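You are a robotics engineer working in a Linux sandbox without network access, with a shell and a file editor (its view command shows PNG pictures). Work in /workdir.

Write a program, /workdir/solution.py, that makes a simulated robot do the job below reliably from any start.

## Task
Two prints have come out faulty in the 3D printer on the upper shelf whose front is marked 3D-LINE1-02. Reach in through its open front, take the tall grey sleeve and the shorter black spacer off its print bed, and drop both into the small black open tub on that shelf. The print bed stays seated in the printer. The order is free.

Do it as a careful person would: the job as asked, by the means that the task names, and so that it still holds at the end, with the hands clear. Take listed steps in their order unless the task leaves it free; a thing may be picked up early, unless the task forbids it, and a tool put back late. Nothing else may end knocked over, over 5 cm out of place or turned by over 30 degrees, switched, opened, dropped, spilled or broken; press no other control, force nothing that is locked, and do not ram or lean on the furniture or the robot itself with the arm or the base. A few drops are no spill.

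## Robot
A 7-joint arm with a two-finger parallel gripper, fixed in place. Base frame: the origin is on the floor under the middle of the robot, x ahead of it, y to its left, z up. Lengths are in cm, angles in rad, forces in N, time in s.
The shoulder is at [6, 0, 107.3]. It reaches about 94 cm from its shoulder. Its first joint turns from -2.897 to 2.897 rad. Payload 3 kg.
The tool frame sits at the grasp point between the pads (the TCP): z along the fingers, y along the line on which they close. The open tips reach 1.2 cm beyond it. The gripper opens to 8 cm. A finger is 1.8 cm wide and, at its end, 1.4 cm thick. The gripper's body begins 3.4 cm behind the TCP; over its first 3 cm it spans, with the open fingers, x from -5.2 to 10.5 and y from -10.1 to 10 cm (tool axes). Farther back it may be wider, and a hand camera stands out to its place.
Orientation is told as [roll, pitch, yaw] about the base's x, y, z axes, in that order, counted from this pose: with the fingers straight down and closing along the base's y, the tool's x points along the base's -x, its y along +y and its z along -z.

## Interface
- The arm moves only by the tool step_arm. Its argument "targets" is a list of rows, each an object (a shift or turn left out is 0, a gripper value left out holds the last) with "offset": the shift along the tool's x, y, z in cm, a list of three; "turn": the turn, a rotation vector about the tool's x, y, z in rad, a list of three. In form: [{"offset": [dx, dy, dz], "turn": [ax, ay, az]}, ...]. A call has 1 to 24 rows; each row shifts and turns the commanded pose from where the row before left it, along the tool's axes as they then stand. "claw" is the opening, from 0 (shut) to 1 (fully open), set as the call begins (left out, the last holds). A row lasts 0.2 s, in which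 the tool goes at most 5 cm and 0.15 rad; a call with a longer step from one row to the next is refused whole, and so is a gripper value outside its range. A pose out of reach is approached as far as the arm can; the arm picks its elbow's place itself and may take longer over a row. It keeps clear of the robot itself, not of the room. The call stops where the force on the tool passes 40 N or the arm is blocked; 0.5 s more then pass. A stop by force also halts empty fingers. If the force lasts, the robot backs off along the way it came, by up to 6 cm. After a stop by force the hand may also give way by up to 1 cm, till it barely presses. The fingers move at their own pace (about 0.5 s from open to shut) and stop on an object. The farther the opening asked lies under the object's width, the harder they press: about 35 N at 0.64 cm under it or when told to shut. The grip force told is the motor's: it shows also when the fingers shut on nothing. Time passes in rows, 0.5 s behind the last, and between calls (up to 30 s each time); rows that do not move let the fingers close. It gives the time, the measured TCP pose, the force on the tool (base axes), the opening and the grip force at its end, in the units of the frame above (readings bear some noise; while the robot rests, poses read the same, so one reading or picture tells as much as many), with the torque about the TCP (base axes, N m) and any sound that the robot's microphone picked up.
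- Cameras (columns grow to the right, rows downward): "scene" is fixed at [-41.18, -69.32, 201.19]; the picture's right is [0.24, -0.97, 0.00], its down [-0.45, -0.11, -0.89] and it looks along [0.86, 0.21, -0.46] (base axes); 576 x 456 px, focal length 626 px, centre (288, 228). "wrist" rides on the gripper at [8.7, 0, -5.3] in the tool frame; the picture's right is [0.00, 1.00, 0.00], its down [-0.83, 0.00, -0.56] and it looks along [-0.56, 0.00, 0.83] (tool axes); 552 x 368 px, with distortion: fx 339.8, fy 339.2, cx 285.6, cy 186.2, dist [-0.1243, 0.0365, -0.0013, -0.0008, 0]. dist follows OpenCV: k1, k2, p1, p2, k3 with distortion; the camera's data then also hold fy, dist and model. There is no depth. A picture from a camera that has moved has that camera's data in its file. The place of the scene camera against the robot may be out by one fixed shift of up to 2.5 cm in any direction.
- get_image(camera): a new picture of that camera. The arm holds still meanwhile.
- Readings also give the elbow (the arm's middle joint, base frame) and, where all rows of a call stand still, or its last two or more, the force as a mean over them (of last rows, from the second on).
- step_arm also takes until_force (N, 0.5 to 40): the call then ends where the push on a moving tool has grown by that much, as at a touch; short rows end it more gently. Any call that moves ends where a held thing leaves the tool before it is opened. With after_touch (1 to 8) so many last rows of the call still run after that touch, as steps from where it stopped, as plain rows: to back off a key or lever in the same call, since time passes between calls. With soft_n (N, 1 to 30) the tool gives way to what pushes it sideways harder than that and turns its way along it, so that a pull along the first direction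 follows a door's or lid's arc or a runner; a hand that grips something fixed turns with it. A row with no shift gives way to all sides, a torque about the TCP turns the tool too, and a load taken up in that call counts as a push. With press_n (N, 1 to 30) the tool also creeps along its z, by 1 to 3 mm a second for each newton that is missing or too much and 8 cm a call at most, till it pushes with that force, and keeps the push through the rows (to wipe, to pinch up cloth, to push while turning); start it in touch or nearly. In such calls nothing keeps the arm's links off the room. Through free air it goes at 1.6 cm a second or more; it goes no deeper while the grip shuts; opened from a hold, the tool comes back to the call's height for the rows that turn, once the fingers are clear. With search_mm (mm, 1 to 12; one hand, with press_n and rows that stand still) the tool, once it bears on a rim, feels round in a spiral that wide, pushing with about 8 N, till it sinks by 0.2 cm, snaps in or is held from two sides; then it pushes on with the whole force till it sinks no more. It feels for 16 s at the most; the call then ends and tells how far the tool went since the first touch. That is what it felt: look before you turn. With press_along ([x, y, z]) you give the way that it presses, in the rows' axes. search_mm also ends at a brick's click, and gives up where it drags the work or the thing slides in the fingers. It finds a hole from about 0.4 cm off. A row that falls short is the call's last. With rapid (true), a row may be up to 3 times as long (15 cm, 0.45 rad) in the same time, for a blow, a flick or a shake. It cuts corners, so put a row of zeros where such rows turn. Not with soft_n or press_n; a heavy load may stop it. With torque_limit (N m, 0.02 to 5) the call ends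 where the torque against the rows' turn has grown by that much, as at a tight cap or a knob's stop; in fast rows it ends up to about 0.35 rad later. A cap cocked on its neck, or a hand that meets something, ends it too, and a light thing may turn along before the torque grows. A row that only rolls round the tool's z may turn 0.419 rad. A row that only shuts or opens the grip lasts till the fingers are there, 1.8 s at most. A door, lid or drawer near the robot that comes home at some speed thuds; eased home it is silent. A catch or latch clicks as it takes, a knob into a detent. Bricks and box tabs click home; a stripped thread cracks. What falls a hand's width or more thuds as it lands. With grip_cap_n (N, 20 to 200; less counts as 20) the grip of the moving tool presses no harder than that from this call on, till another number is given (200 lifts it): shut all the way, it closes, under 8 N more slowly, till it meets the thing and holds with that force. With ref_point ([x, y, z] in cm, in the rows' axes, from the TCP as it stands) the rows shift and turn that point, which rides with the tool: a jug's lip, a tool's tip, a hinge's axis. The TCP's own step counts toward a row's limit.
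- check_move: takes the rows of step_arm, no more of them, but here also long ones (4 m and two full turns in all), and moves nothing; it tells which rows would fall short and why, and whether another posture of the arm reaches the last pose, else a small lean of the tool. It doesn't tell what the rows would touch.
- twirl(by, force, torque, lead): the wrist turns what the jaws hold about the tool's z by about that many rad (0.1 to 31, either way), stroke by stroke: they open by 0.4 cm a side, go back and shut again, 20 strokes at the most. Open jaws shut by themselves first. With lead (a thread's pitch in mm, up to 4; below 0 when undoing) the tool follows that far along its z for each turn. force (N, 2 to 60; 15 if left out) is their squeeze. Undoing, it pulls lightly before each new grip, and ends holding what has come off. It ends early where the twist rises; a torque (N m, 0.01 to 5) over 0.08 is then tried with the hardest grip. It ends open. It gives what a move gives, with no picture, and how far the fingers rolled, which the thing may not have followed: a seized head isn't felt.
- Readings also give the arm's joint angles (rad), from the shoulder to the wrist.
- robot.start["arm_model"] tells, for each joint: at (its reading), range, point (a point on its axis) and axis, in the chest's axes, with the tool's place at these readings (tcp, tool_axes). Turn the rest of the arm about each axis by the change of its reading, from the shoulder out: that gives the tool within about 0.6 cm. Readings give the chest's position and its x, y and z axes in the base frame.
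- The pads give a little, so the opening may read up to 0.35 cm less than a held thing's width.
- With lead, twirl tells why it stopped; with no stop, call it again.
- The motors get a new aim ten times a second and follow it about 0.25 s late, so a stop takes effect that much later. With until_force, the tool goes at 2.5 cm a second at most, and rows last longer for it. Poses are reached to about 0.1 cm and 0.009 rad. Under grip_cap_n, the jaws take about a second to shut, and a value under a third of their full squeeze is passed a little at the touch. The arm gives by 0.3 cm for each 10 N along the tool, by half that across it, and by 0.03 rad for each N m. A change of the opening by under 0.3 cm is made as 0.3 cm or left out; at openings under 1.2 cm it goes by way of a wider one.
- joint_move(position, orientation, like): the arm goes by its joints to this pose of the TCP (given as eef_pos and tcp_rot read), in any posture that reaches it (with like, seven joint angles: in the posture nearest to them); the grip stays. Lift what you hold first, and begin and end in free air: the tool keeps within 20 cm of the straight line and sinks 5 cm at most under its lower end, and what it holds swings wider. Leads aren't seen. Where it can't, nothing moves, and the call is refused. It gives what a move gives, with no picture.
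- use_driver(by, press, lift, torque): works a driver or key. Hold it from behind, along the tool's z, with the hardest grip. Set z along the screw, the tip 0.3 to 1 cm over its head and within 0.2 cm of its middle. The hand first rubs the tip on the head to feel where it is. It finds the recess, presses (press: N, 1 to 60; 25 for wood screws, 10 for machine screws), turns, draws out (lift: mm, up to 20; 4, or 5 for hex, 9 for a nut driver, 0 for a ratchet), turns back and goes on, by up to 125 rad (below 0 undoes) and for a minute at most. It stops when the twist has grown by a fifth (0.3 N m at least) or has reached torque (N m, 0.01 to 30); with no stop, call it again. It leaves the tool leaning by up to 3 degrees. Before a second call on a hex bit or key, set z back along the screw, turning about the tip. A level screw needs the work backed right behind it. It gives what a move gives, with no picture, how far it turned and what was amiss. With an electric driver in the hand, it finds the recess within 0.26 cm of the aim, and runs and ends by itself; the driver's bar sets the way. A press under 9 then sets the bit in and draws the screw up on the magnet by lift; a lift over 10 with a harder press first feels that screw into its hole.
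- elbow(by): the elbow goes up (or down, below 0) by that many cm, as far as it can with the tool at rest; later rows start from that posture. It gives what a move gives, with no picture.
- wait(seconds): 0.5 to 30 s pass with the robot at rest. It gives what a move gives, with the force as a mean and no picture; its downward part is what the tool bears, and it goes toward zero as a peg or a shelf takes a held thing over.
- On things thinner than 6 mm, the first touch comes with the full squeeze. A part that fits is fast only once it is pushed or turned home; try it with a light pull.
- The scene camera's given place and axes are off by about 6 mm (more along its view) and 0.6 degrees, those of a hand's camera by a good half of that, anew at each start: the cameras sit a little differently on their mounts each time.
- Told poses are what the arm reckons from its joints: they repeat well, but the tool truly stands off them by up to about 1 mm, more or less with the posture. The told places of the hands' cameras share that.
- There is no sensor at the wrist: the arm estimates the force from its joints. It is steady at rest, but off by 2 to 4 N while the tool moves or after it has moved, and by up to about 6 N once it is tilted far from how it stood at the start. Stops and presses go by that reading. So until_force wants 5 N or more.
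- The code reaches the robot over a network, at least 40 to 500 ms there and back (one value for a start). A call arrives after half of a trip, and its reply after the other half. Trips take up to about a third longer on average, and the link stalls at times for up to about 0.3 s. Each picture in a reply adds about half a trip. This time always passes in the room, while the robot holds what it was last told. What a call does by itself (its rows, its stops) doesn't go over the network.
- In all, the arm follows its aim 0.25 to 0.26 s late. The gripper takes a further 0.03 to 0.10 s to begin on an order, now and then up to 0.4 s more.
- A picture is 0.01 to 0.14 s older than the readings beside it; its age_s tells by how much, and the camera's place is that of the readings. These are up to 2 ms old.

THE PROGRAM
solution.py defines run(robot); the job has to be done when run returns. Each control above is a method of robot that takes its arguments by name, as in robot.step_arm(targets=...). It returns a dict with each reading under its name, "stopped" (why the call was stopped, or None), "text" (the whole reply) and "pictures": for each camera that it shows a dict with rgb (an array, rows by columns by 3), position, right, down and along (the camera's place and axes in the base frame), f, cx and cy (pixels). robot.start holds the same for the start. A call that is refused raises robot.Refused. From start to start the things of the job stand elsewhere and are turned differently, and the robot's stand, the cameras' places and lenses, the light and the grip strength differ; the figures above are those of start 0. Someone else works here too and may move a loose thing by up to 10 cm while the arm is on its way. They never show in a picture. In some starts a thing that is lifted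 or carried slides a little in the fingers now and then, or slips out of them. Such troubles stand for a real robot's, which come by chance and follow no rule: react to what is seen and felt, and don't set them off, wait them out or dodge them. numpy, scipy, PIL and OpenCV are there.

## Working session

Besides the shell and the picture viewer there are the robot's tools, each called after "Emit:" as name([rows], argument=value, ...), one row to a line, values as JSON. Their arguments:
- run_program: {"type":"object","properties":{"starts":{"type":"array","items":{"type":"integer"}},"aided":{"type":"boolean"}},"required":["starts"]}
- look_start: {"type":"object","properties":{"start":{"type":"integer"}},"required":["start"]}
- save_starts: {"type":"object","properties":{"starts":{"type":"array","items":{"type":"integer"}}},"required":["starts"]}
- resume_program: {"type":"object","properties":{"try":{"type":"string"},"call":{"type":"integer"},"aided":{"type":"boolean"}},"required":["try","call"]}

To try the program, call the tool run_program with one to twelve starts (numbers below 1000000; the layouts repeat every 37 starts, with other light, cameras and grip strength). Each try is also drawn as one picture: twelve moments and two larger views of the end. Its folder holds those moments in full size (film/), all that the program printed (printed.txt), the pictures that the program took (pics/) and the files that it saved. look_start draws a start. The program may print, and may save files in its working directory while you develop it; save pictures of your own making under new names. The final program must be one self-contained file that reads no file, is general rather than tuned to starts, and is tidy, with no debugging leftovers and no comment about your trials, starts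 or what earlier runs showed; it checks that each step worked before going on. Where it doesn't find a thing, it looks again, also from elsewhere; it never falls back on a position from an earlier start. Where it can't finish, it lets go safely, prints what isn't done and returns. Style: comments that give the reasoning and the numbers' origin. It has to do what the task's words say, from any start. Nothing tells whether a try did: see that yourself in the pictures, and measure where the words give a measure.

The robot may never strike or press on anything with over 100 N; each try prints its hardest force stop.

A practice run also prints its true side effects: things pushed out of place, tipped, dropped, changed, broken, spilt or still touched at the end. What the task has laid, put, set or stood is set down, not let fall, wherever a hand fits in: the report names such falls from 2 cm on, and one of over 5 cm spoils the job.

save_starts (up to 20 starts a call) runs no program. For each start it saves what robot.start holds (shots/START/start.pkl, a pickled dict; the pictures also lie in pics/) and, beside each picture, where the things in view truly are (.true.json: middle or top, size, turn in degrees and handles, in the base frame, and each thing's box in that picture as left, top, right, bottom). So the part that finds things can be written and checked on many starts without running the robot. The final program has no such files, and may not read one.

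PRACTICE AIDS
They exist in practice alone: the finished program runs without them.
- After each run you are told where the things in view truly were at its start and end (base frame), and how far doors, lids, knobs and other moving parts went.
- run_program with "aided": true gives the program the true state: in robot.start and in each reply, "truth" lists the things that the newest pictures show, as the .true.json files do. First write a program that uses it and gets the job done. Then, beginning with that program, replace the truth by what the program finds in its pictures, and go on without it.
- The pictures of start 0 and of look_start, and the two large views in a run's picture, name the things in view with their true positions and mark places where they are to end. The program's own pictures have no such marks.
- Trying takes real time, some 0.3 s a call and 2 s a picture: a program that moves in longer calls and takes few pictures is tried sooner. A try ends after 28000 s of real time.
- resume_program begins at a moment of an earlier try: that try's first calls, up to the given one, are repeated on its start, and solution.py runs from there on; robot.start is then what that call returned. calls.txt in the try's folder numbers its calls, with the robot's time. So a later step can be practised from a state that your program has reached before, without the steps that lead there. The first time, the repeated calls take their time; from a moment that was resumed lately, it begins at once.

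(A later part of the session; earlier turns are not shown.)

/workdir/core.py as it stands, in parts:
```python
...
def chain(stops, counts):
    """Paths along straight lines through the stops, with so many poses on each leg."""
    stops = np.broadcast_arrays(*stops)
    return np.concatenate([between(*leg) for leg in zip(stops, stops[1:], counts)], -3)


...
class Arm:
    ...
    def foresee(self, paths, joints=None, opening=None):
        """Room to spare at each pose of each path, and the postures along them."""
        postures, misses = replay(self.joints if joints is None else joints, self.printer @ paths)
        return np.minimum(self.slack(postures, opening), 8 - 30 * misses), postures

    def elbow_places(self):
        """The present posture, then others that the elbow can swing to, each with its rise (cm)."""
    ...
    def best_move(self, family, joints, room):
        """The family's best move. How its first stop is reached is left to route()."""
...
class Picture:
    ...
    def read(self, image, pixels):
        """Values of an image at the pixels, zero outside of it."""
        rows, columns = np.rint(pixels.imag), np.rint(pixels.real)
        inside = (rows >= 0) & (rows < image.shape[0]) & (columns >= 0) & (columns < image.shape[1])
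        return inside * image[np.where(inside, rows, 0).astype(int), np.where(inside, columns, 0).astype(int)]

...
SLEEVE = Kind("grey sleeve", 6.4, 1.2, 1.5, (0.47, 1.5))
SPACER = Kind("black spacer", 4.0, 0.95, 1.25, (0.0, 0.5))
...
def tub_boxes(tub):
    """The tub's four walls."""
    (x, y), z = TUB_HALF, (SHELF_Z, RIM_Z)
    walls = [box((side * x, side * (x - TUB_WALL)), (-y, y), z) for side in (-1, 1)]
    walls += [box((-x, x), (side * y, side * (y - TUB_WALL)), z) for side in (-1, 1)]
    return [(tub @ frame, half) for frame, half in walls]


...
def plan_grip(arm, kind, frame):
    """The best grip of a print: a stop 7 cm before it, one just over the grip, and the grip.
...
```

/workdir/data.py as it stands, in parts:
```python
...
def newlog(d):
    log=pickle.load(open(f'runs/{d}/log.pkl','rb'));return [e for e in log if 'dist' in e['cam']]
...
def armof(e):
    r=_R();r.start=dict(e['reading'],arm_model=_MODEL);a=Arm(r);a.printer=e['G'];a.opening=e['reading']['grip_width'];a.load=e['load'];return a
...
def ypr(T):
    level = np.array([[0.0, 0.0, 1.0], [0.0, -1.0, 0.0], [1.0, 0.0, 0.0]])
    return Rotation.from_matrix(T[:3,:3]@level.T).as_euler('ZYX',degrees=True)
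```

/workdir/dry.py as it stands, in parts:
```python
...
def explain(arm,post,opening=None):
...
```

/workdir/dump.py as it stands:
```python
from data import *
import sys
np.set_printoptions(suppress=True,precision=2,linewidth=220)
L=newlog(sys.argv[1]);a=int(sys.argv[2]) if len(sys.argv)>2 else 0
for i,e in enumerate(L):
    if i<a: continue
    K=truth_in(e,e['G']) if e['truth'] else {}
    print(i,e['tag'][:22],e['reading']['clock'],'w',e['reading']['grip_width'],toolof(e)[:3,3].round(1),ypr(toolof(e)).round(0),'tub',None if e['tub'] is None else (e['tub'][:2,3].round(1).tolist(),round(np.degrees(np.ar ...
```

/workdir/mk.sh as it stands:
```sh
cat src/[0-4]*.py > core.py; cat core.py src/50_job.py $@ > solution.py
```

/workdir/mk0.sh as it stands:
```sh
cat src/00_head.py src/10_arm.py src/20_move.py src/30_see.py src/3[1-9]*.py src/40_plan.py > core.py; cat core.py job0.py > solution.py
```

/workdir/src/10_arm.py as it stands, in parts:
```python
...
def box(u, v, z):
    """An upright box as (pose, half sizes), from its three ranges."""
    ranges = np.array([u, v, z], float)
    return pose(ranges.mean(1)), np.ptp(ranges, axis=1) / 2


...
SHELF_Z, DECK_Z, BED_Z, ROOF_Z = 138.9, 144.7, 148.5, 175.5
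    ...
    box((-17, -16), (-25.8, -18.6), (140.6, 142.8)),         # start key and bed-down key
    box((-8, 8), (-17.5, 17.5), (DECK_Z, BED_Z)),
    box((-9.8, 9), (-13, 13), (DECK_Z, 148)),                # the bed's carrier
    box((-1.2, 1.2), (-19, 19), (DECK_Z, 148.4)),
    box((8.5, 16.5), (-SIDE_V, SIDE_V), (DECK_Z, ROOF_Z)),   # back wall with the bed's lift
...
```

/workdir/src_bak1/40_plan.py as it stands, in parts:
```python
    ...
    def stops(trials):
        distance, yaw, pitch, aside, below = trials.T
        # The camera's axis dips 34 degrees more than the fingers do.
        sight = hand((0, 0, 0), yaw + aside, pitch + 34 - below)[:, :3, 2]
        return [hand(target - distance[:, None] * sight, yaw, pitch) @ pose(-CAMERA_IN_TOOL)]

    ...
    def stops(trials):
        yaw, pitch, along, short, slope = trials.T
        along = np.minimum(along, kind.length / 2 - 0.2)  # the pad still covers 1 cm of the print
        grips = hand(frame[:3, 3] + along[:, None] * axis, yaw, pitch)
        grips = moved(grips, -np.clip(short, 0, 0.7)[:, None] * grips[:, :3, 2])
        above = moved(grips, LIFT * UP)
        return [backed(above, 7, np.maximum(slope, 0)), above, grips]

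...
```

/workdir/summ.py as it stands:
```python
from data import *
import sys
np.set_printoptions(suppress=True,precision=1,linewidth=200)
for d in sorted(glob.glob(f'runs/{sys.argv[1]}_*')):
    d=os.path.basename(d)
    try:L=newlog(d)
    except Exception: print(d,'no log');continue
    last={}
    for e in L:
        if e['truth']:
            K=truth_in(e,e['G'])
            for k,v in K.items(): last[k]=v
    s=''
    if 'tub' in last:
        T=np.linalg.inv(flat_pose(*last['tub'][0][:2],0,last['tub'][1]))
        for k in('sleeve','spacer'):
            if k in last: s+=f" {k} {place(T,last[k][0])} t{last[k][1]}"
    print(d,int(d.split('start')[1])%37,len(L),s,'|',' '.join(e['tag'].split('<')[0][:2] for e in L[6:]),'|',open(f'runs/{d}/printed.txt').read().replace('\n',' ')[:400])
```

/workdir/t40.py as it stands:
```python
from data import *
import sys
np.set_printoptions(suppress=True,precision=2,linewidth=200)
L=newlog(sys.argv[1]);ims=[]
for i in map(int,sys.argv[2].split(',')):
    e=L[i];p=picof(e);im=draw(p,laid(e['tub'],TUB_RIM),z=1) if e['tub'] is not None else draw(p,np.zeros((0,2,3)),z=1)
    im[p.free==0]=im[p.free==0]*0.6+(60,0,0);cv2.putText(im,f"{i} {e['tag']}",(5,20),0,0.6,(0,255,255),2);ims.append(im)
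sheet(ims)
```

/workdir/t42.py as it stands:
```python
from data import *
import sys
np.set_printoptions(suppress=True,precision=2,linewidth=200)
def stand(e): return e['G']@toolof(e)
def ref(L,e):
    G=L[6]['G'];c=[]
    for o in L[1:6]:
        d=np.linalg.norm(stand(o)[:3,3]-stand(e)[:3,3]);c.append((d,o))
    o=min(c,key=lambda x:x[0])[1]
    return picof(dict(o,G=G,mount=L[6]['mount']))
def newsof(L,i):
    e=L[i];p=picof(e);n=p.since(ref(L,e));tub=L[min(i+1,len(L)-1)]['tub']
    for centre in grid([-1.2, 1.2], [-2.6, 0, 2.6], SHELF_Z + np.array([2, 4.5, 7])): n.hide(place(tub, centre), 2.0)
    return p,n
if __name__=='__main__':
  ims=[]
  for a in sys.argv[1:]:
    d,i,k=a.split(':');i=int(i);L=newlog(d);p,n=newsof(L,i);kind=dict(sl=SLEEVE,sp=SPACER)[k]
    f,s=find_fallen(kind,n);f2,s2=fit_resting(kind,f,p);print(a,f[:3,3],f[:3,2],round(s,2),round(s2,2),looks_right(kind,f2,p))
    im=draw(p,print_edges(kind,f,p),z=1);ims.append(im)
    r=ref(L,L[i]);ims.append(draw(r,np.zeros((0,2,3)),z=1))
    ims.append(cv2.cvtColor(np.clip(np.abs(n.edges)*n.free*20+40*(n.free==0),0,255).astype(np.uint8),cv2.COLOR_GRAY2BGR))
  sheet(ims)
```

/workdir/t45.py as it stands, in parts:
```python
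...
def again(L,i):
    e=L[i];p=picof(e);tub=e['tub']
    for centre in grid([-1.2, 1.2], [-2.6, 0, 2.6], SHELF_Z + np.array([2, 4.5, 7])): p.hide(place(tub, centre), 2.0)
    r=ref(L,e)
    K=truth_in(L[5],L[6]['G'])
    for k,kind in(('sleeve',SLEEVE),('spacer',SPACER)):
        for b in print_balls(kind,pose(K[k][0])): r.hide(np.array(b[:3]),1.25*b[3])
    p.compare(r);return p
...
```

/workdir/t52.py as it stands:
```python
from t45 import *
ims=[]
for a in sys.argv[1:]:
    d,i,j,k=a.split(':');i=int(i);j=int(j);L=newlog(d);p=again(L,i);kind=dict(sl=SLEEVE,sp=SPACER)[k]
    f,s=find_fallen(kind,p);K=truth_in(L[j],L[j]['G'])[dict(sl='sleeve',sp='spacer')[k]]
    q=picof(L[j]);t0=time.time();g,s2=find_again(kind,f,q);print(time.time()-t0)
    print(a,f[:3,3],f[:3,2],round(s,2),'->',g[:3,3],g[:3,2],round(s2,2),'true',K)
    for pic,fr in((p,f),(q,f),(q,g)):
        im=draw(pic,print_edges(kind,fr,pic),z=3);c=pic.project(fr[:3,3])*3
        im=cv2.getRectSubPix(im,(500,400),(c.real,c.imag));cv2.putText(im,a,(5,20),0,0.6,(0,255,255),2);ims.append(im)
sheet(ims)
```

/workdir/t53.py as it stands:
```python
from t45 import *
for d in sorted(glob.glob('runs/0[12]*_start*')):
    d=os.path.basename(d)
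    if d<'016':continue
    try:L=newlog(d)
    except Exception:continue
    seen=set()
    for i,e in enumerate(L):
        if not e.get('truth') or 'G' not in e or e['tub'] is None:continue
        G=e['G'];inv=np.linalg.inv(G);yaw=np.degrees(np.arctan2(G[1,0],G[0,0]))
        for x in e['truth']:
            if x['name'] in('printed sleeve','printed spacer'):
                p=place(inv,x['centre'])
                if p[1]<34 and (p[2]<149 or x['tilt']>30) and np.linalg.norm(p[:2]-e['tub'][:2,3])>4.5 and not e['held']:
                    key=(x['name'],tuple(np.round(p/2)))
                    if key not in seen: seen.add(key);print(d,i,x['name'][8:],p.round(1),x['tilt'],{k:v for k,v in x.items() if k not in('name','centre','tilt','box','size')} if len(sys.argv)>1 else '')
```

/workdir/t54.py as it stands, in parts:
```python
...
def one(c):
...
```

Emit:
run_program(starts=[41,43,47,51,76,85,86,88,89,90,91,92], aided=true)

```text
start 41: the program ran to its end; ended at 219 s after 80 calls; force stops 0; side effects: none; picture: runs/025_start41/film.png
truly, at the start (base frame, cm): printed sleeve middle [47.0, -20.0, 151.7], turned -90.0 degrees; purge tub middle [35.5, -57.5, 142.8], turned -30.0 degrees; printed spacer middle [46.5, -11.0, 150.5], turned -90.0 degrees; upper right printer start key middle [35.0, -38.4, 141.7], slid to -0.0 (shut 0.0, open 0.2); upper right printer bed-down key middle [35.0, -43.2, 141.7], slid to -0.0 (shut 0.0, open 0.2); upper right printer power switch middle [34.7, 5.2, 142.0], turned to 11.0 degrees (shut -11.0, open 11.0); print bed middle [51.5, -18.6, 148.1], turned -90.0 degrees; upper right printer bed lift middle [55.1, -18.6, 146.6], slid to -0.0 (shut -0.2, open 16.9); upper right printer middle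 [51.5, -18.6, 157.2], turned -90.0 degrees
truly, at the end (base frame, cm): printed sleeve middle [36.4, -58.5, 142.5], turned 171.0 degrees; purge tub middle [36.0, -57.5, 142.8], turned -29.0 degrees; upper right printer start key middle [35.0, -38.4, 141.7], slid to -0.0 (shut 0.0, open 0.2); upper right printer bed-down key middle [35.0, -43.2, 141.7], slid to -0.0 (shut 0.0, open 0.2); upper right printer top lid middle [50.3, -18.6, 175.2], turned to -0.0 degrees (shut 0.0, open 100.0); print bed middle [51.5, -18.6, 148.1], turned -90.0 degrees; upper right printer middle [51.5, -18.6, 157.2], turned -90.0 degrees; upper right printer bed lift middle [55.1, -18.6, 146.6], slid to -0.0 (shut -0.2, open 16.9)
truly, parts that move: upper right printer start key slides from 0 (shut) to 2 (open) mm: -0 at the start, -0 to -0 on the way, -0 at the end; upper right printer bed-down key slides from 0 (shut) to 2 (open) mm: -0 at the start, -0 to -0 on the way, -0 at the end; upper right printer power switch turns from -11 (shut) to 11 (open) degrees: 11 at the start, 11 to 11 on the way, 11 at the end; upper right printer bed lift slides from -2 (shut) to 169 (open) mm: -0 at the start, -0 to -0 on the way, -0 at the end; upper right printer top lid turns from 0 (shut) to 100 (open) degrees: -0 at the start, -0 to -0 on the way, -0 at the end
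SABOTAGE grey sleeve [-14.31 -24.51 152.89]
Trying again: the move ended early (the held thing left the tool).
Trying again: the black spacer is no longer where it was.

start 43: the program ran to its end; ended at 166 s after 60 calls; force stops 0; side effects: none; picture: runs/025_start43/film.png
truly, at the start (base frame, cm): printed sleeve middle [62.0, -5.0, 151.7], turned -90.0 degrees; purge tub middle [57.0, -40.1, 142.8], turned 72.0 degrees; printed spacer middle [61.5, 4.0, 150.5], turned -90.0 degrees; upper right printer start key middle [50.0, -23.4, 141.7], slid to -0.0 (shut 0.0, open 0.2); upper right printer bed-down key middle [50.0, -28.2, 141.7], slid to -0.0 (shut 0.0, open 0.2); upper right printer power switch middle [49.7, 20.2, 142.0], turned to 11.0 degrees (shut -11.0, open 11.0); print bed middle [66.5, -3.6, 148.1], turned -90.0 degrees; upper right printer bed lift middle [70.1, -3.6, 146.6], slid to -0.0 (shut -0.2, open 16.9); upper right printer middle [66.5, -3.6, 157.2], turned -90.0 degrees; printed spacer middle [47.0, 33.0, 140.9], turned -90.0 degrees
truly, at the end (base frame, cm): printed sleeve middle [56.7, -38.6, 140.6], turned -108.0 degrees; purge tub middle [55.8, -39.5, 142.8], turned 74.0 degrees; printed spacer middle [52.8, -39.5, 142.9], turned -142.0 degrees; upper right printer start key middle [50.0, -23.4, 141.7], slid to -0.0 (shut 0.0, open 0.2); upper right printer bed-down key middle [50.0, -28.2, 141.7], slid to -0.0 (shut 0.0, open 0.2); upper right printer top lid middle [65.3, -3.6, 175.2], turned to -0.0 degrees (shut 0.0, open 100.0); print bed middle [66.5, -3.6, 148.1], turned -90.0 degrees; upper right printer middle [66.5, -3.6, 157.2], turned -90.0 degrees; upper right printer bed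 lift middle [70.1, -3.6, 146.6], slid to -0.0 (shut -0.2, open 16.9); upper right printer power switch middle [49.7, 20.2, 142.0], turned to 11.0 degrees (shut -11.0, open 11.0)
truly, parts that move: upper right printer start key slides from 0 (shut) to 2 (open) mm: -0 at the start, -0 to -0 on the way, -0 at the end; upper right printer bed-down key slides from 0 (shut) to 2 (open) mm: -0 at the start, -0 to -0 on the way, -0 at the end; upper right printer power switch turns from -11 (shut) to 11 (open) degrees: 11 at the start, 11 to 11 on the way, 11 at the end; upper right printer bed lift slides from -2 (shut) to 169 (open) mm: -0 at the start, -0 to -0 on the way, -0 at the end; upper right printer top lid turns from 0 (shut) to 100 (open) degrees: -0 at the start, -0 to -0 on the way, -0 at the end
SABOTAGE black spacer [ -5.86  -7.16 152.2 ]
Trying again: the move ended early (the held thing left the tool).

start 47: the program ran to its end; ended at 220 s after 75 calls; force stops 0; side effects: none; picture: runs/025_start47/film.png
truly, at the start (base frame, cm): printed sleeve middle [40.3, 40.3, 151.7], turned -45.0 degrees; purge tub middle [60.4, 8.6, 142.8], turned 39.0 degrees; printed spacer middle [33.6, 46.3, 150.5], turned -45.0 degrees; upper right printer bed-down key middle [48.2, 15.4, 141.7], slid to -0.0 (shut 0.0, open 0.2); upper right printer start key middle [44.8, 18.8, 141.7], slid to -0.0 (shut 0.0, open 0.2)
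truly, at the end (base frame, cm): printed sleeve middle [60.3, 9.6, 140.6], turned -128.0 degrees; purge tub middle [60.2, 8.9, 142.8], turned 39.0 degrees; printed spacer middle [60.2, 7.1, 143.2], turned -17.0 degrees; upper right printer start key middle [44.8, 18.8, 141.7], slid to -0.0 (shut 0.0, open 0.2); upper right printer bed-down key middle [48.2, 15.4, 141.7], slid to -0.0 (shut 0.0, open 0.2); upper right printer top lid middle [41.6, 43.6, 175.2], turned to -0.0 degrees (shut 0.0, open 100.0); print bed middle [42.5, 44.5, 148.1], turned -45.0 degrees; upper right printer middle [42.5, 44.5, 157.2], turned -45.0 degrees; upper right printer bed lift middle [45.1, 47.0, 146.6], slid to -0.0 (shut -0.2, open 16.9); upper right printer power switch middle [13.8, 49.4, 142.0], turned to 11.0 degrees (shut -11.0, open 11.0)
truly, parts that move: upper right printer bed-down key slides from 0 (shut) to 2 (open) mm: -0 at the start, -0 to -0 on the way, -0 at the end; upper right printer start key slides from 0 (shut) to 2 (open) mm: -0 at the start, -0 to -0 on the way, -0 at the end; upper right printer bed lift slides from -2 (shut) to 169 (open) mm: -0 at the start, -0 to -0 on the way, -0 at the end; upper right printer power switch turns from -11 (shut) to 11 (open) degrees: 11 at the start, 11 to 11 on the way, 11 at the end; upper right printer top lid turns from 0 (shut) to 100 (open) degrees: -0 at the start, -0 to -0 on the way, -0 at the end
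SABOTAGE grey sleeve [-11.46 -24.16 152.97]
Trying again: the move ended early (the held thing left the tool).

start 51: the program ran to its end; ended at 183 s after 59 calls; force stops 0; side effects: none; picture: runs/025_start51/film.png
truly, at the start (base frame, cm): printed sleeve middle [72.0, -5.0, 151.7], turned -90.0 degrees; purge tub middle [67.4, -41.4, 142.8], turned 31.0 degrees; printed spacer middle [71.5, 4.0, 150.5], turned -90.0 degrees; upper right printer start key middle [60.0, -23.4, 141.7], slid to -0.0 (shut 0.0, open 0.2); upper right printer bed-down key middle [60.0, -28.2, 141.7], slid to -0.0 (shut 0.0, open 0.2); print bed middle [76.5, -3.6, 148.1], turned -90.0 degrees; upper right printer bed lift middle [80.1, -3.6, 146.6], slid to -0.0 (shut -0.2, open 16.9); upper right printer middle [76.5, -3.6, 157.2], turned -90.0 degrees
truly, at the end (base frame, cm): printed sleeve middle [67.3, -39.9, 140.7], turned -163.0 degrees; purge tub middle [66.9, -40.6, 142.8], turned 33.0 degrees; printed spacer middle [68.4, -22.8, 145.8], turned 96.0 degrees; upper right printer start key middle [60.0, -23.4, 141.7], slid to -0.0 (shut 0.0, open 0.2); upper right printer bed-down key middle [60.0, -28.2, 141.7], slid to -0.0 (shut 0.0, open 0.2); upper right printer top lid middle [75.3, -3.6, 175.2], turned to -0.0 degrees (shut 0.0, open 100.0); print bed middle [76.5, -3.6, 148.1], turned -90.0 degrees; upper right printer middle [76.5, -3.6, 157.2], turned -90.0 degrees; upper right printer bed lift middle [80.1, -3.6, 146.6], slid to -0.0 (shut -0.2, open 16.9); upper right printer print head middle [76.5, 16.9, 169.2], slid to -20.5 (shut -21.1, open 21.1)
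truly, parts that move: upper right printer start key slides from 0 (shut) to 2 (open) mm: -0 at the start, -0 to -0 on the way, -0 at the end; upper right printer bed-down key slides from 0 (shut) to 2 (open) mm: -0 at the start, -0 to -0 on the way, -0 at the end; upper right printer bed lift slides from -2 (shut) to 169 (open) mm: -0 at the start, -0.1 to -0 on the way, -0 at the end; upper right printer top lid turns from 0 (shut) to 100 (open) degrees: -0 at the start, -0 to -0 on the way, -0 at the end; upper right printer print head slides from -211 (shut) to 211 (open) mm: -205 at the start, -205 to -205 on the way, -205 at the end
SABOTAGE black spacer [ -7.04 -15.87 152.23]
Trying again: the move ended early (the held thing left the tool).
Trying again: the arm has no room to grip the black spacer.
Trying again: the arm has no room to grip the black spacer.
Giving up: the arm has no room to grip the black spacer.
Not done: the black spacer isn't known to be in the tub.

start 76: the program ran to its end; ended at 192 s after 73 calls; force stops 0; side effects: none; picture: runs/025_start76/film.png
truly, at the start (base frame, cm): printed sleeve middle [54.4, -40.3, 151.7], turned -135.0 degrees; purge tub middle [25.2, -63.8, 142.8], turned -40.0 degrees; printed spacer middle [60.5, -33.6, 150.5], turned -135.0 degrees
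truly, at the end (base frame, cm): printed sleeve middle [26.0, -64.8, 140.6], turned 137.0 degrees; purge tub middle [25.4, -63.8, 142.8], turned -38.0 degrees; upper right printer start key middle [32.9, -44.8, 141.7], slid to -0.0 (shut 0.0, open 0.2); upper right printer bed-down key middle [29.6, -48.2, 141.7], slid to -0.0 (shut 0.0, open 0.2); upper right printer top lid middle [57.8, -41.6, 175.2], turned to -0.0 degrees (shut 0.0, open 100.0); print bed middle [58.6, -42.5, 148.1], turned -135.0 degrees; upper right printer middle [58.6, -42.5, 157.2], turned -135.0 degrees; upper right printer bed lift middle [61.2, -45.1, 146.6], slid to -0.0 (shut -0.2, open 16.9)
truly, parts that move: upper right printer top lid turns from 0 (shut) to 100 (open) degrees: -0 at the start, -0 to -0 on the way, -0 at the end; upper right printer bed lift slides from -2 (shut) to 169 (open) mm: -0 at the start, -0 to -0 on the way, -0 at the end; upper right printer start key slides from 0 (shut) to 2 (open) mm: -0 at the start, -0 to -0 on the way, -0 at the end; upper right printer power switch turns from -11 (shut) to 11 (open) degrees: 11 at the start, 11 to 11 on the way, 11 at the end; upper right printer bed-down key slides from 0 (shut) to 2 (open) mm: -0 at the start, -0 to -0 on the way, -0 at the end
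SABOTAGE grey sleeve [ -9.14 -25.91 152.55]
Trying again: the move ended early (the held thing left the tool).

start 85: the program ran to its end; ended at 218 s after 72 calls; force stops 0; side effects: none; picture: runs/025_start85/film.png
truly, at the start (base frame, cm): printed sleeve middle [54.4, 33.2, 151.7], turned -45.0 degrees; purge tub middle [74.8, -0.1, 142.8], turned -27.0 degrees; printed spacer middle [47.7, 39.2, 150.5], turned -45.0 degrees; upper right printer start key middle [59.0, 11.7, 141.7], slid to -0.0 (shut 0.0, open 0.2); upper right printer bed-down key middle [62.4, 8.3, 141.7], slid to -0.0 (shut 0.0, open 0.2)
truly, at the end (base frame, cm): printed sleeve middle [74.5, 3.4, 142.5], turned -175.0 degrees; purge tub middle [74.4, 0.9, 142.8], turned -21.0 degrees; printed spacer middle [74.6, 0.2, 141.3], turned -105.0 degrees; upper right printer start key middle [59.0, 11.7, 141.7], slid to -0.0 (shut 0.0, open 0.2); upper right printer bed-down key middle [62.4, 8.3, 141.7], slid to -0.0 (shut 0.0, open 0.2); upper right printer top lid middle [55.8, 36.6, 175.2], turned to -0.0 degrees (shut 0.0, open 100.0); print bed middle [56.6, 37.4, 148.1], turned -45.0 degrees; upper right printer middle [56.6, 37.4, 157.2], turned -45.0 degrees; upper right printer bed lift middle [59.2, 40.0, 146.6], slid to 0.0 (shut -0.2, open 16.9); upper right printer power switch middle [27.9, 42.3, 142.0], turned to 11.0 degrees (shut -11.0, open 11.0)
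truly, parts that move: upper right printer start key slides from 0 (shut) to 2 (open) mm: -0 at the start, -0 to -0 on the way, -0 at the end; upper right printer bed-down key slides from 0 (shut) to 2 (open) mm: -0 at the start, -0 to -0 on the way, -0 at the end; upper right printer power switch turns from -11 (shut) to 11 (open) degrees: 11 at the start, 11 to 11 on the way, 11 at the end; upper right printer top lid turns from 0 (shut) to 100 (open) degrees: -0 at the start, -0 to -0 on the way, -0 at the end; upper right printer bed lift slides from -2 (shut) to 169 (open) mm: -0 at the start, -0 to -0 on the way, 0 at the end
SABOTAGE grey sleeve [-12.48 -26.76 152.64]
Trying again: the move ended early (the held thing left the tool).

start 86: the program ran to its end; ended at 200 s after 73 calls; force stops 0; side effects: none; picture: runs/025_start86/film.png
truly, at the start (base frame, cm): printed sleeve middle [67.0, 10.0, 151.7], turned -90.0 degrees; purge tub middle [60.9, -24.5, 142.8], turned -50.0 degrees; printed spacer middle [66.5, 19.0, 150.5], turned -90.0 degrees; upper right printer start key middle [55.0, -8.4, 141.7], slid to -0.0 (shut 0.0, open 0.2); upper right printer bed-down key middle [55.0, -13.2, 141.7], slid to -0.0 (shut 0.0, open 0.2); snap hook middle [43.6, -37.0, 130.9], turned -90.0 degrees; print bed middle [71.5, 11.4, 148.1], turned -90.0 degrees
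truly, at the end (base frame, cm): printed sleeve middle [62.2, -22.9, 142.5], turned -140.0 degrees; purge tub middle [60.9, -24.3, 142.8], turned -49.0 degrees; upper right printer start key middle [55.0, -8.4, 141.7], slid to -0.0 (shut 0.0, open 0.2); upper right printer bed-down key middle [55.0, -13.2, 141.7], slid to -0.0 (shut 0.0, open 0.2); upper right printer top lid middle [70.3, 11.4, 175.2], turned to -0.0 degrees (shut 0.0, open 100.0); print bed middle [71.5, 11.4, 148.1], turned -90.0 degrees; upper right printer middle [71.5, 11.4, 157.2], turned -90.0 degrees; upper right printer bed lift middle [75.1, 11.4, 146.6], slid to -0.0 (shut -0.2, open 16.9)
truly, parts that move: upper right printer start key slides from 0 (shut) to 2 (open) mm: -0 at the start, -0 to -0 on the way, -0 at the end; upper right printer bed-down key slides from 0 (shut) to 2 (open) mm: -0 at the start, -0 to -0 on the way, -0 at the end; upper right printer top lid turns from 0 (shut) to 100 (open) degrees: -0 at the start, -0 to -0 on the way, -0 at the end; upper right printer bed lift slides from -2 (shut) to 169 (open) mm: -0 at the start, -0 to -0 on the way, -0 at the end; upper right printer power switch turns from -11 (shut) to 11 (open) degrees: 11 at the start, 11 to 11 on the way, 11 at the end
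SABOTAGE grey sleeve [-12.69 -28.34 152.8 ]
Trying again: the move ended early (the held thing left the tool).

start 88: the program ran to its end; ended at 233 s after 82 calls; force stops 0; side effects: none; picture: runs/025_start88/film.png
truly, at the start (base frame, cm): printed sleeve middle [72.0, -5.0, 151.7], turned -90.0 degrees; purge tub middle [67.4, -41.4, 142.8], turned 31.0 degrees; printed spacer middle [71.5, 4.0, 150.5], turned -90.0 degrees; print bed middle [76.5, -3.6, 148.1], turned -90.0 degrees; upper right printer bed lift middle [80.1, -3.6, 146.6], slid to -0.0 (shut -0.2, open 16.9); upper right printer middle [76.5, -3.6, 157.2], turned -90.0 degrees; snap hook middle [48.6, -52.0, 130.9], turned -90.0 degrees
truly, at the end (base frame, cm): printed sleeve middle [67.8, -39.6, 140.6], turned -151.0 degrees; purge tub middle [67.0, -40.6, 142.8], turned 34.0 degrees; upper right printer start key middle [60.0, -23.4, 141.7], slid to -0.0 (shut 0.0, open 0.2); upper right printer bed-down key middle [60.0, -28.2, 141.7], slid to -0.0 (shut 0.0, open 0.2); upper right printer top lid middle [75.3, -3.6, 175.2], turned to -0.0 degrees (shut 0.0, open 100.0); print bed middle [76.5, -3.6, 148.1], turned -90.0 degrees; upper right printer middle [76.5, -3.6, 157.2], turned -90.0 degrees; upper right printer bed lift middle [80.1, -3.6, 146.6], slid to -0.0 (shut -0.2, open 16.9)
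truly, parts that move: upper right printer bed lift slides from -2 (shut) to 169 (open) mm: -0 at the start, -0 to -0 on the way, -0 at the end; upper right printer top lid turns from 0 (shut) to 100 (open) degrees: -0 at the start, -0 to -0 on the way, -0 at the end; upper right printer power switch turns from -11 (shut) to 11 (open) degrees: 11 at the start, 11 to 11 on the way, 11 at the end; upper right printer start key slides from 0 (shut) to 2 (open) mm: -0 at the start, -0 to -0 on the way, -0 at the end; upper right printer bed-down key slides from 0 (shut) to 2 (open) mm: -0 at the start, -0 to -0 on the way, -0 at the end
SABOTAGE black spacer [-12.98 -29.11 152.67]
Trying again: the move ended early (the held thing left the tool).
Trying again: the black spacer is off the place that its grip was planned for.

start 89: the program ran to its end; ended at 205 s after 64 calls; force stops 0; side effects: none; picture: runs/025_start89/film.png
truly, at the start (base frame, cm): printed sleeve middle [57.0, 0.0, 151.7], turned -90.0 degrees; purge tub middle [52.7, -36.2, 142.8], turned -133.0 degrees; printed spacer middle [56.5, 9.0, 150.5], turned -90.0 degrees; upper right printer start key middle [45.0, -18.4, 141.7], slid to -0.0 (shut 0.0, open 0.2); upper right printer bed-down key middle [45.0, -23.2, 141.7], slid to -0.0 (shut 0.0, open 0.2); print bed middle [61.5, 1.4, 148.1], turned -90.0 degrees; upper right printer bed lift middle [65.1, 1.4, 146.6], slid to -0.0 (shut -0.2, open 16.9)
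truly, at the end (base frame, cm): printed sleeve middle [53.4, -37.0, 142.5], turned -119.0 degrees; purge tub middle [52.7, -36.2, 142.8], turned -133.0 degrees; upper right printer start key middle [45.0, -18.4, 141.7], slid to -0.0 (shut 0.0, open 0.2); upper right printer bed-down key middle [45.0, -23.2, 141.7], slid to -0.0 (shut 0.0, open 0.2); upper right printer top lid middle [60.3, 1.4, 175.2], turned to -0.0 degrees (shut 0.0, open 100.0); print bed middle [61.5, 1.4, 148.1], turned -90.0 degrees; upper right printer middle [61.5, 1.4, 157.2], turned -90.0 degrees; upper right printer bed lift middle [65.1, 1.4, 146.6], slid to -0.0 (shut -0.2, open 16.9)
truly, parts that move: upper right printer start key slides from 0 (shut) to 2 (open) mm: -0 at the start, -0 to -0 on the way, -0 at the end; upper right printer bed-down key slides from 0 (shut) to 2 (open) mm: -0 at the start, -0 to -0 on the way, -0 at the end; upper right printer bed lift slides from -2 (shut) to 169 (open) mm: -0 at the start, -0 to -0 on the way, -0 at the end; upper right printer top lid turns from 0 (shut) to 100 (open) degrees: -0 at the start, -0 to -0 on the way, -0 at the end; upper right printer power switch turns from -11 (shut) to 11 (open) degrees: 11 at the start, 11 to 11 on the way, 11 at the end; upper right printer print head slides from -211 (shut) to 211 (open) mm: -205 at the start, -205 to -205 on the way, -205 at the end
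SABOTAGE grey sleeve [ -6.77 -16.17 152.81]
Trying again: the move ended early (the held thing left the tool).
Trying again: the black spacer is no longer where it was.

start 90: the program ran to its end; ended at 175 s after 56 calls; force stops 0; side effects: none; picture: runs/025_start90/film.png
truly, at the start (base frame, cm): printed sleeve middle [33.2, -54.4, 151.7], turned -135.0 degrees; purge tub middle [2.3, -75.0, 142.8], turned -78.0 degrees; printed spacer middle [39.2, -47.7, 150.5], turned -135.0 degrees; printed spacer middle [49.5, -17.0, 140.9], turned -135.0 degrees; upper right printer power switch middle [42.3, -27.9, 142.0], turned to 11.0 degrees (shut -11.0, open 11.0)
truly, at the end (base frame, cm): printed sleeve middle [0.6, -74.6, 142.5], turned -171.0 degrees; purge tub middle [2.3, -75.0, 142.8], turned -78.0 degrees; printed spacer middle [3.5, -74.0, 141.3], turned -168.0 degrees; upper right printer start key middle [11.7, -59.0, 141.7], slid to -0.0 (shut 0.0, open 0.2); upper right printer bed-down key middle [8.3, -62.4, 141.7], slid to -0.0 (shut 0.0, open 0.2); upper right printer top lid middle [36.6, -55.8, 175.2], turned to -0.0 degrees (shut 0.0, open 100.0); print bed middle [37.4, -56.6, 148.1], turned -135.0 degrees; upper right printer middle [37.4, -56.6, 157.2], turned -135.0 degrees; upper right printer bed lift middle [40.0, -59.2, 146.6], slid to -0.0 (shut -0.2, open 16.9)
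truly, parts that move: upper right printer power switch turns from -11 (shut) to 11 (open) degrees: 11 at the start, 11 to 11 on the way, 11 at the end; upper right dry box latch turns from 0 (shut) to 80 (open) degrees: 0 at the start, 0 to 0 on the way, 0 at the end; upper right printer top lid turns from 0 (shut) to 100 (open) degrees: -0 at the start, -0 to -0 on the way, -0 at the end; upper right printer start key slides from 0 (shut) to 2 (open) mm: -0 at the start, -0 to -0 on the way, -0 at the end; upper right printer bed lift slides from -2 (shut) to 169 (open) mm: -0 at the start, -0 to -0 on the way, -0 at the end; upper right printer bed-down key slides from 0 (shut) to 2 (open) mm: -0 at the start, -0 to -0 on the way, -0 at the end
SABOTAGE grey sleeve [ -6.3  -14.5  152.92]
Trying again: the move ended early (the held thing left the tool).

start 91: the program ran to its end; ended at 205 s after 77 calls; force stops 0; side effects: none; picture: runs/025_start91/film.png
truly, at the start (base frame, cm): printed sleeve middle [47.4, 47.4, 151.7], turned -45.0 degrees; purge tub middle [67.7, 16.1, 142.8], turned -166.0 degrees; printed spacer middle [40.7, 53.4, 150.5], turned -45.0 degrees; upper right printer bed-down key middle [55.3, 22.5, 141.7], slid to -0.0 (shut 0.0, open 0.2); upper right printer start key middle [51.9, 25.9, 141.7], slid to -0.0 (shut 0.0, open 0.2)
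truly, at the end (base frame, cm): purge tub middle [68.4, 16.0, 142.8], turned -168.0 degrees; printed spacer middle [69.7, 13.7, 142.9], turned -112.0 degrees; upper right printer start key middle [51.9, 25.9, 141.7], slid to -0.0 (shut 0.0, open 0.2); upper right printer bed-down key middle [55.3, 22.5, 141.7], slid to -0.0 (shut 0.0, open 0.2); upper right printer top lid middle [48.7, 50.7, 175.2], turned to -0.0 degrees (shut 0.0, open 100.0); print bed middle [49.6, 51.5, 148.1], turned -45.0 degrees; upper right printer middle [49.6, 51.5, 157.2], turned -45.0 degrees; upper right printer bed lift middle [52.1, 54.1, 146.6], slid to 0.0 (shut -0.2, open 16.9)
truly, parts that move: upper right printer bed-down key slides from 0 (shut) to 2 (open) mm: -0 at the start, -0 to -0 on the way, -0 at the end; upper right printer start key slides from 0 (shut) to 2 (open) mm: -0 at the start, -0 to -0 on the way, -0 at the end; upper right printer top lid turns from 0 (shut) to 100 (open) degrees: -0 at the start, -0 to -0 on the way, -0 at the end; upper right printer bed lift slides from -2 (shut) to 169 (open) mm: -0 at the start, -0 to -0 on the way, 0 at the end; upper right printer power switch turns from -11 (shut) to 11 (open) degrees: 11 at the start, 11 to 11 on the way, 11 at the end
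SABOTAGE grey sleeve [ -8.55 -19.   152.67]
Trying again: the move ended early (the held thing left the tool).

start 92: the program ran to its end; ended at 185 s after 69 calls; force stops 0; side effects: none; picture: runs/025_start92/film.png
truly, at the start (base frame, cm): printed sleeve middle [33.2, 33.2, 151.7], turned -45.0 degrees; purge tub middle [51.0, 0.8, 142.8], turned 41.0 degrees; printed spacer middle [26.5, 39.2, 150.5], turned -45.0 degrees; upper right printer bed-down key middle [41.1, 8.3, 141.7], slid to -0.0 (shut 0.0, open 0.2); upper right printer start key middle [37.8, 11.7, 141.7], slid to -0.0 (shut 0.0, open 0.2)
truly, at the end (base frame, cm): printed sleeve middle [50.3, 1.2, 140.6], turned 136.0 degrees; purge tub middle [50.2, 0.7, 142.8], turned 39.0 degrees; printed spacer middle [47.7, 2.3, 143.0], turned -106.0 degrees; upper right printer start key middle [37.8, 11.7, 141.7], slid to -0.0 (shut 0.0, open 0.2); upper right printer bed-down key middle [41.1, 8.3, 141.7], slid to -0.0 (shut 0.0, open 0.2); upper right printer top lid middle [34.6, 36.6, 175.2], turned to -0.0 degrees (shut 0.0, open 100.0); print bed middle [35.4, 37.4, 148.1], turned -45.0 degrees; upper right printer middle [35.4, 37.4, 157.2], turned -45.0 degrees; upper right printer bed lift middle [38.0, 40.0, 146.6], slid to -0.0 (shut -0.2, open 16.9)
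truly, parts that move: upper right printer bed-down key slides from 0 (shut) to 2 (open) mm: -0 at the start, -0 to -0 on the way, -0 at the end; upper right printer start key slides from 0 (shut) to 2 (open) mm: -0 at the start, -0 to -0 on the way, -0 at the end; upper right printer top lid turns from 0 (shut) to 100 (open) degrees: -0 at the start, -0 to -0 on the way, -0 at the end; upper right printer bed lift slides from -2 (shut) to 169 (open) mm: -0 at the start, -0 to -0 on the way, -0 at the end; upper right printer power switch turns from -11 (shut) to 11 (open) degrees: 11 at the start, 11 to 11 on the way, 11 at the end
Trying again: the black spacer is no longer where it was.
SABOTAGE black spacer [ -5.55 -12.7  152.47]
Trying again: the move ended early (the held thing left the tool).
```

```bash
cd /workdir && export OMP_NUM_THREADS=1; python summ.py 025 | cut -d'|' -f1,2; python t53.py | grep 025_; python dump.py 025_start51 14 | cut -c1-200 | head -5
```

```text
025_start41 4 25  sleeve [  0.8  -0.7 142.5] t0 spacer [ -1.1  -2.6 141.3] t0 | si si si lo lo si si si ai ch lo si lo si si si ai ch lo 
025_start43 6 20  sleeve [  1.1  -0.6 140.6] t93 spacer [ -0.8   2.9 142.9] t37 | si si si ai ch lo lo lo si si si ai ch lo 
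025_start47 10 24  sleeve [  0.5   0.5 140.6] t93 spacer [ -1.1  -1.4 143.2] t21 | si si si lo lo si si si ai ch lo lo si si si ai ch lo 
025_start51 14 20  sleeve [  0.7   0.4 140.7] t93 spacer [ 11.   14.1 145.8] t95 | si si si ai ai ch lo lo si si si lo lo lo 
025_start76 2 24  sleeve [  1.1  -0.4 140.6] t93 spacer [ -1.1  -0.  141.3] t0 | si si si lo lo si si si ai ch lo lo si si si ai ch lo 
025_start85 11 23  sleeve [ -0.8   2.4 142.5] t0 spacer [  0.4  -0.6 141.3] t0 | si si si lo lo si si si ai ch lo si si si ai ch lo 
025_start86 12 24  sleeve [ -0.2   1.9 142.5] t0 spacer [ -0.9  -1.  141.3] t0 | si si si lo lo si si si ai ai ch lo si si si ai ch lo 
025_start88 14 26  sleeve [  1.2   0.4 140.6] t93 spacer [ -1.4  -1.4 140.4] t95 | si si si ai ch lo si si si lo lo lo lo si si si si ai ch lo 
025_start89 15 20  sleeve [ -0.1  -1.1 142.5] t0 spacer [  1.2   1.9 141.3] t0 | si si si ai ch lo si lo si si si ai ch lo 
025_start90 16 18  sleeve [ -0.7  -1.6 142.5] t0 spacer [ -0.7   1.4 141.3] t0 | si si si ai ch lo si si si ai ch lo 
025_start91 17 25  sleeve [ -1.2   0.2 140.6] t93 spacer [  0.8  -2.5 142.9] t35 | si si si lo lo si si si ai lo ch lo lo si si si ai ch lo 
025_start92 18 22  sleeve [  0.4   0.3 140.6] t93 spacer [ -0.9   2.8 143. ] t27 | si si si ai lo ch lo lo si lo si si si ai ch lo 
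025_start41 9 sleeve [-14.  -21.4 147.9] 0 
025_start47 9 sleeve [ -6.  -21.8 146.1] 93 
025_start51 17 spacer [ -8.1 -19.  145.8] 95 
025_start76 9 sleeve [ -7.7 -23.9 147.9] 0 
025_start85 9 sleeve [-12.1 -24.  147.9] 0 
025_start86 9 sleeve [-11.8 -25.3 147.9] 0 
025_start88 15 spacer [-24.2 -22.1 140. ] 95 
025_start91 9 sleeve [-12.  -20.6 146.1] 93 
14 sight<pick 123.7 w 5.47 [-12.    7.4 152.3] [ 1. 27. -0.] tub ([-9.7, -37.1], 35) held None sl[ -9.2 -36.1 140.7]93 tu[ -9.6 -36.8 142.8]33 sp[ -5.    7.8 150.5]0
15 sight<pick 125.8 w 5.47 [ -8.4   7.5 152.1] [ 2. 27.  0.] tub ([-9.7, -37.1], 35) held None sl[ -9.2 -36.1 140.7]93 tu[ -9.6 -36.8 142.8]33 sp[ -5.    7.8 150.5]0
16 sight<pick 128.2 w 5.47 [ -5.    7.5 151.5] [ 2. 27.  0.] tub ([-9.7, -37.1], 35) held None sl[ -9.2 -36.1 140.7]93 tu[ -9.6 -36.8 142.8]33 sp[ -5.    7.8 150.5]0
17 look_again<seek_prints 151.7 w 5.96 [-19.6   1.4 156.2] [-2. 16. -0.] tub ([-9.7, -37.1], 35) held None sl[ -9.2 -36.1 140.7]93 tu[ -9.6 -36.8 142.8]33 sp[ -8.1 -19.  145.8]95
18 look_again<seek_prints 161.4 w 5.96 [-19.4   1.4 156.2] [-2. 16.  0.] tub ([-9.7, -37.1], 35) held None sl[ -9.2 -36.1 140.7]93 tu[ -9.6 -36.8 142.8]33 sp[ -8.1 -19.  145.8]95
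```

```bash
cd /workdir && export OMP_NUM_THREADS=1; sh mk.sh devlog.py; python t52.py 025_start51:17:17:sp; python t40.py 025_start51 4,17; cat > t56.py <<'E'
from t54 import *
print(one((int(sys.argv[1]),int(sys.argv[2]),*map(float,sys.argv[3:6]))).replace('np.float64',''))
E

```

```text
0.041390180587768555
025_start51:17:17:sp [ -8.07 -19.26 145.8 ] [-0.81 -0.58 -0.05] 0.82 -> [ -8.06 -19.26 145.8 ] [-0.81 -0.58 -0.05] 0.9 true (array([ -8.08, -18.99, 145.8 ]), 95)
```

View /workdir/view/s.png

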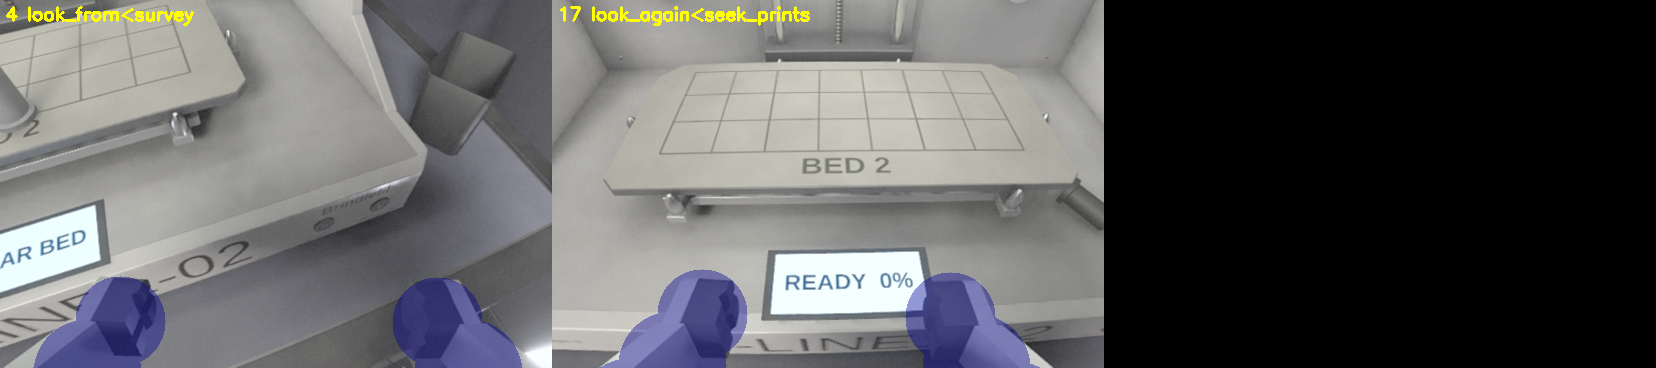

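```bash
cd /workdir && export OMP_NUM_THREADS=1; python t56.py 14 1 -8.07 -19.26 36; python - <<'E'
def sub(f,a,b):
    s=open(f).read();assert s.count(a)==1,(f,a,s.count(a));open(f,'w').write(s.replace(a,b))
sub('src/10_arm.py','''    box((-8, 8), (-17.5, 17.5), (DECK_Z, BED_Z)),
    box((-9.8, 9), (-13, 13), (DECK_Z, 148)),                # the bed's carrier
''','''    box((-8, 8), (-16.5, 16.5), (147.6, BED_Z)),             # the bed, with its corners cut
    box((-7, 7), (-17.5, 17.5), (147.6, BED_Z)),
    box((-9.8, 9), (-13, 13), (DECK_Z, 148)),                # the bed's carrier
''')
E
sh mk.sh devlog.py; python t56.py 14 1 -8.07 -19.26 36; python t56.py 0 1 -7.1 -25.5 83;python t56.py 29 1 -12.2 -24.3 -76
```

```text
14 black spacer -8.1 -19.3 h36 bear-20 ((0.51), 5.5, array([19., 40.,  0.]), np.int64(8), [(0.51, (7.0, 0.0, -3.45, 0.3), 13), (1.01, (7.0, 0.0, 3.45, 0.3), 10), (1.01, (7.0, 0.0, -3.45, 0.3), 10)])
14 black spacer -8.1 -19.3 h36 bear-20 ((0.51), 5.5, array([18., 42.,  0.]), np.int64(10), [(0.51, (7.0, 0.0, 3.45, 0.3), 10), (0.51, (7.0, 0.0, -3.45, 0.3), 10), (0.76, (7.0, -3.2, 0.0, -5.4), 10)])
0 black spacer -7.1 -25.5 h83 bear-27 ((-0.33), 7.6, array([-4., 37.,  0.]), np.int64(7), [(-0.33, (7.0, 0.0, 4.5, 0.3), 22), (0.52, (7.0, 0.0, 4.8, -1.3), 22), (0.93, (7.0, -3.2, 0.0, -5.4), 10)])
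29 black spacer -12.2 -24.3 h-76 bear-21 ((-0.1), 5.5, array([-46.,  56.,   0.]), np.int64(10), [(-0.1, (7.0, -1.0, -9.2, -4.3), 13), (0.33, (7.0, 0.0, -7.2, -5.3), 13), (0.33, (7.0, -1.0, -9.2, -4.3), 14)])
```

```bash
cd /workdir && export OMP_NUM_THREADS=1; cat > t57.py <<'E'
from t45 import *
import dry
d,i,k=sys.argv[1].split(':');i=int(i);L=newlog(d);p=again(L,i);kind=dict(sl=SLEEVE,sp=SPACER)[k]
for find in(find_on_bed,find_fallen):
    f,s=find(kind,p);print(f[:3,3],f[:3,2],s)
arm=armof(L[i]);print(arm.joints,arm.limits.T);arm.things=tub_boxes(L[i]['tub'])+[(f,np.array([.4,.4,kind.length/2-.3]))]
def choose(families,room,purpose):
    for arm.care in (1,.4):
        for rise,j in arm.elbow_places():
            for fam in families:
                m=arm.best_move(fam,j,room);sl,po=arm.foresee(chain([arm.tool,*m.stops],[5,3,3])[None],j,fam.opening);k=4+sl[0,4:].argmin()
                print(arm.care,round(rise,1),fam.opening,round(m.least,2),m.stops[2][:3,3],ypr(m.stops[2]).round(),po[0,k],k,dry.explain(arm,po[0,k],fam.opening)[:2])
        break
arm.choose=choose
plan_grip(arm,kind,f)
E
python t57.py 025_start51:17:sp
```

```text
[  0.31   0.91 150.5 ] [ 0. -0.  1.] 0.0
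[ -8.07 -19.26 145.8 ] [-0.81 -0.58 -0.05] 0.825
[ 2.36  0.59 -2.66  1.85  0.74  0.59 -3.62] [[-2.86 -1.73 -2.86  0.6  -2.86  0.15 -3.65]
 [ 2.86  1.73  2.86  3.04  2.86  3.12  2.08]]
1 0 5.5 -0.08 [ -8.72 -19.73 146.46] [ 6. 54.  0.] [ 2.38 -0.32 -2.68  0.82  0.12  1.47 -3.57] 7 [(-0.08, (7.0, 0.0, -3.45, 0.3), 13), (0.37, (5.0, 8.8, 1.5, 0.0), 18)]
1 0 7.6 -1.67 [ -8.14 -19.19 146.59] [-46.  40.   0.] [ 0.91  0.25 -1.4   1.28 -0.08  1.01 -2.71] 7 [(-1.67, (7.0, 0.0, -4.8, -1.3), 13), (-1.67, (7.0, 0.0, -4.8, -1.3), 14)]
1 0 3.5 -3.33 [ -7.42 -18.8  146.54] [16. 53.  0.] [ 2.4  -0.38 -2.77  0.57  0.27  1.69 -3.74] 4 [(-3.33, 'joint', 6), (2.25, (5.0, 8.8, -2.5, 0.0), 18)]
1 0 5.6 -1.65 [ -8.17 -19.16 146.63] [-46.  41.   0.] [ 0.89  0.25 -1.38  1.27 -0.07  1.03 -2.71] 8 [(-1.65, (7.0, 0.0, -3.8, -1.3), 13), (-1.65, (7.0, 0.0, -3.8, -1.3), 14)]
```

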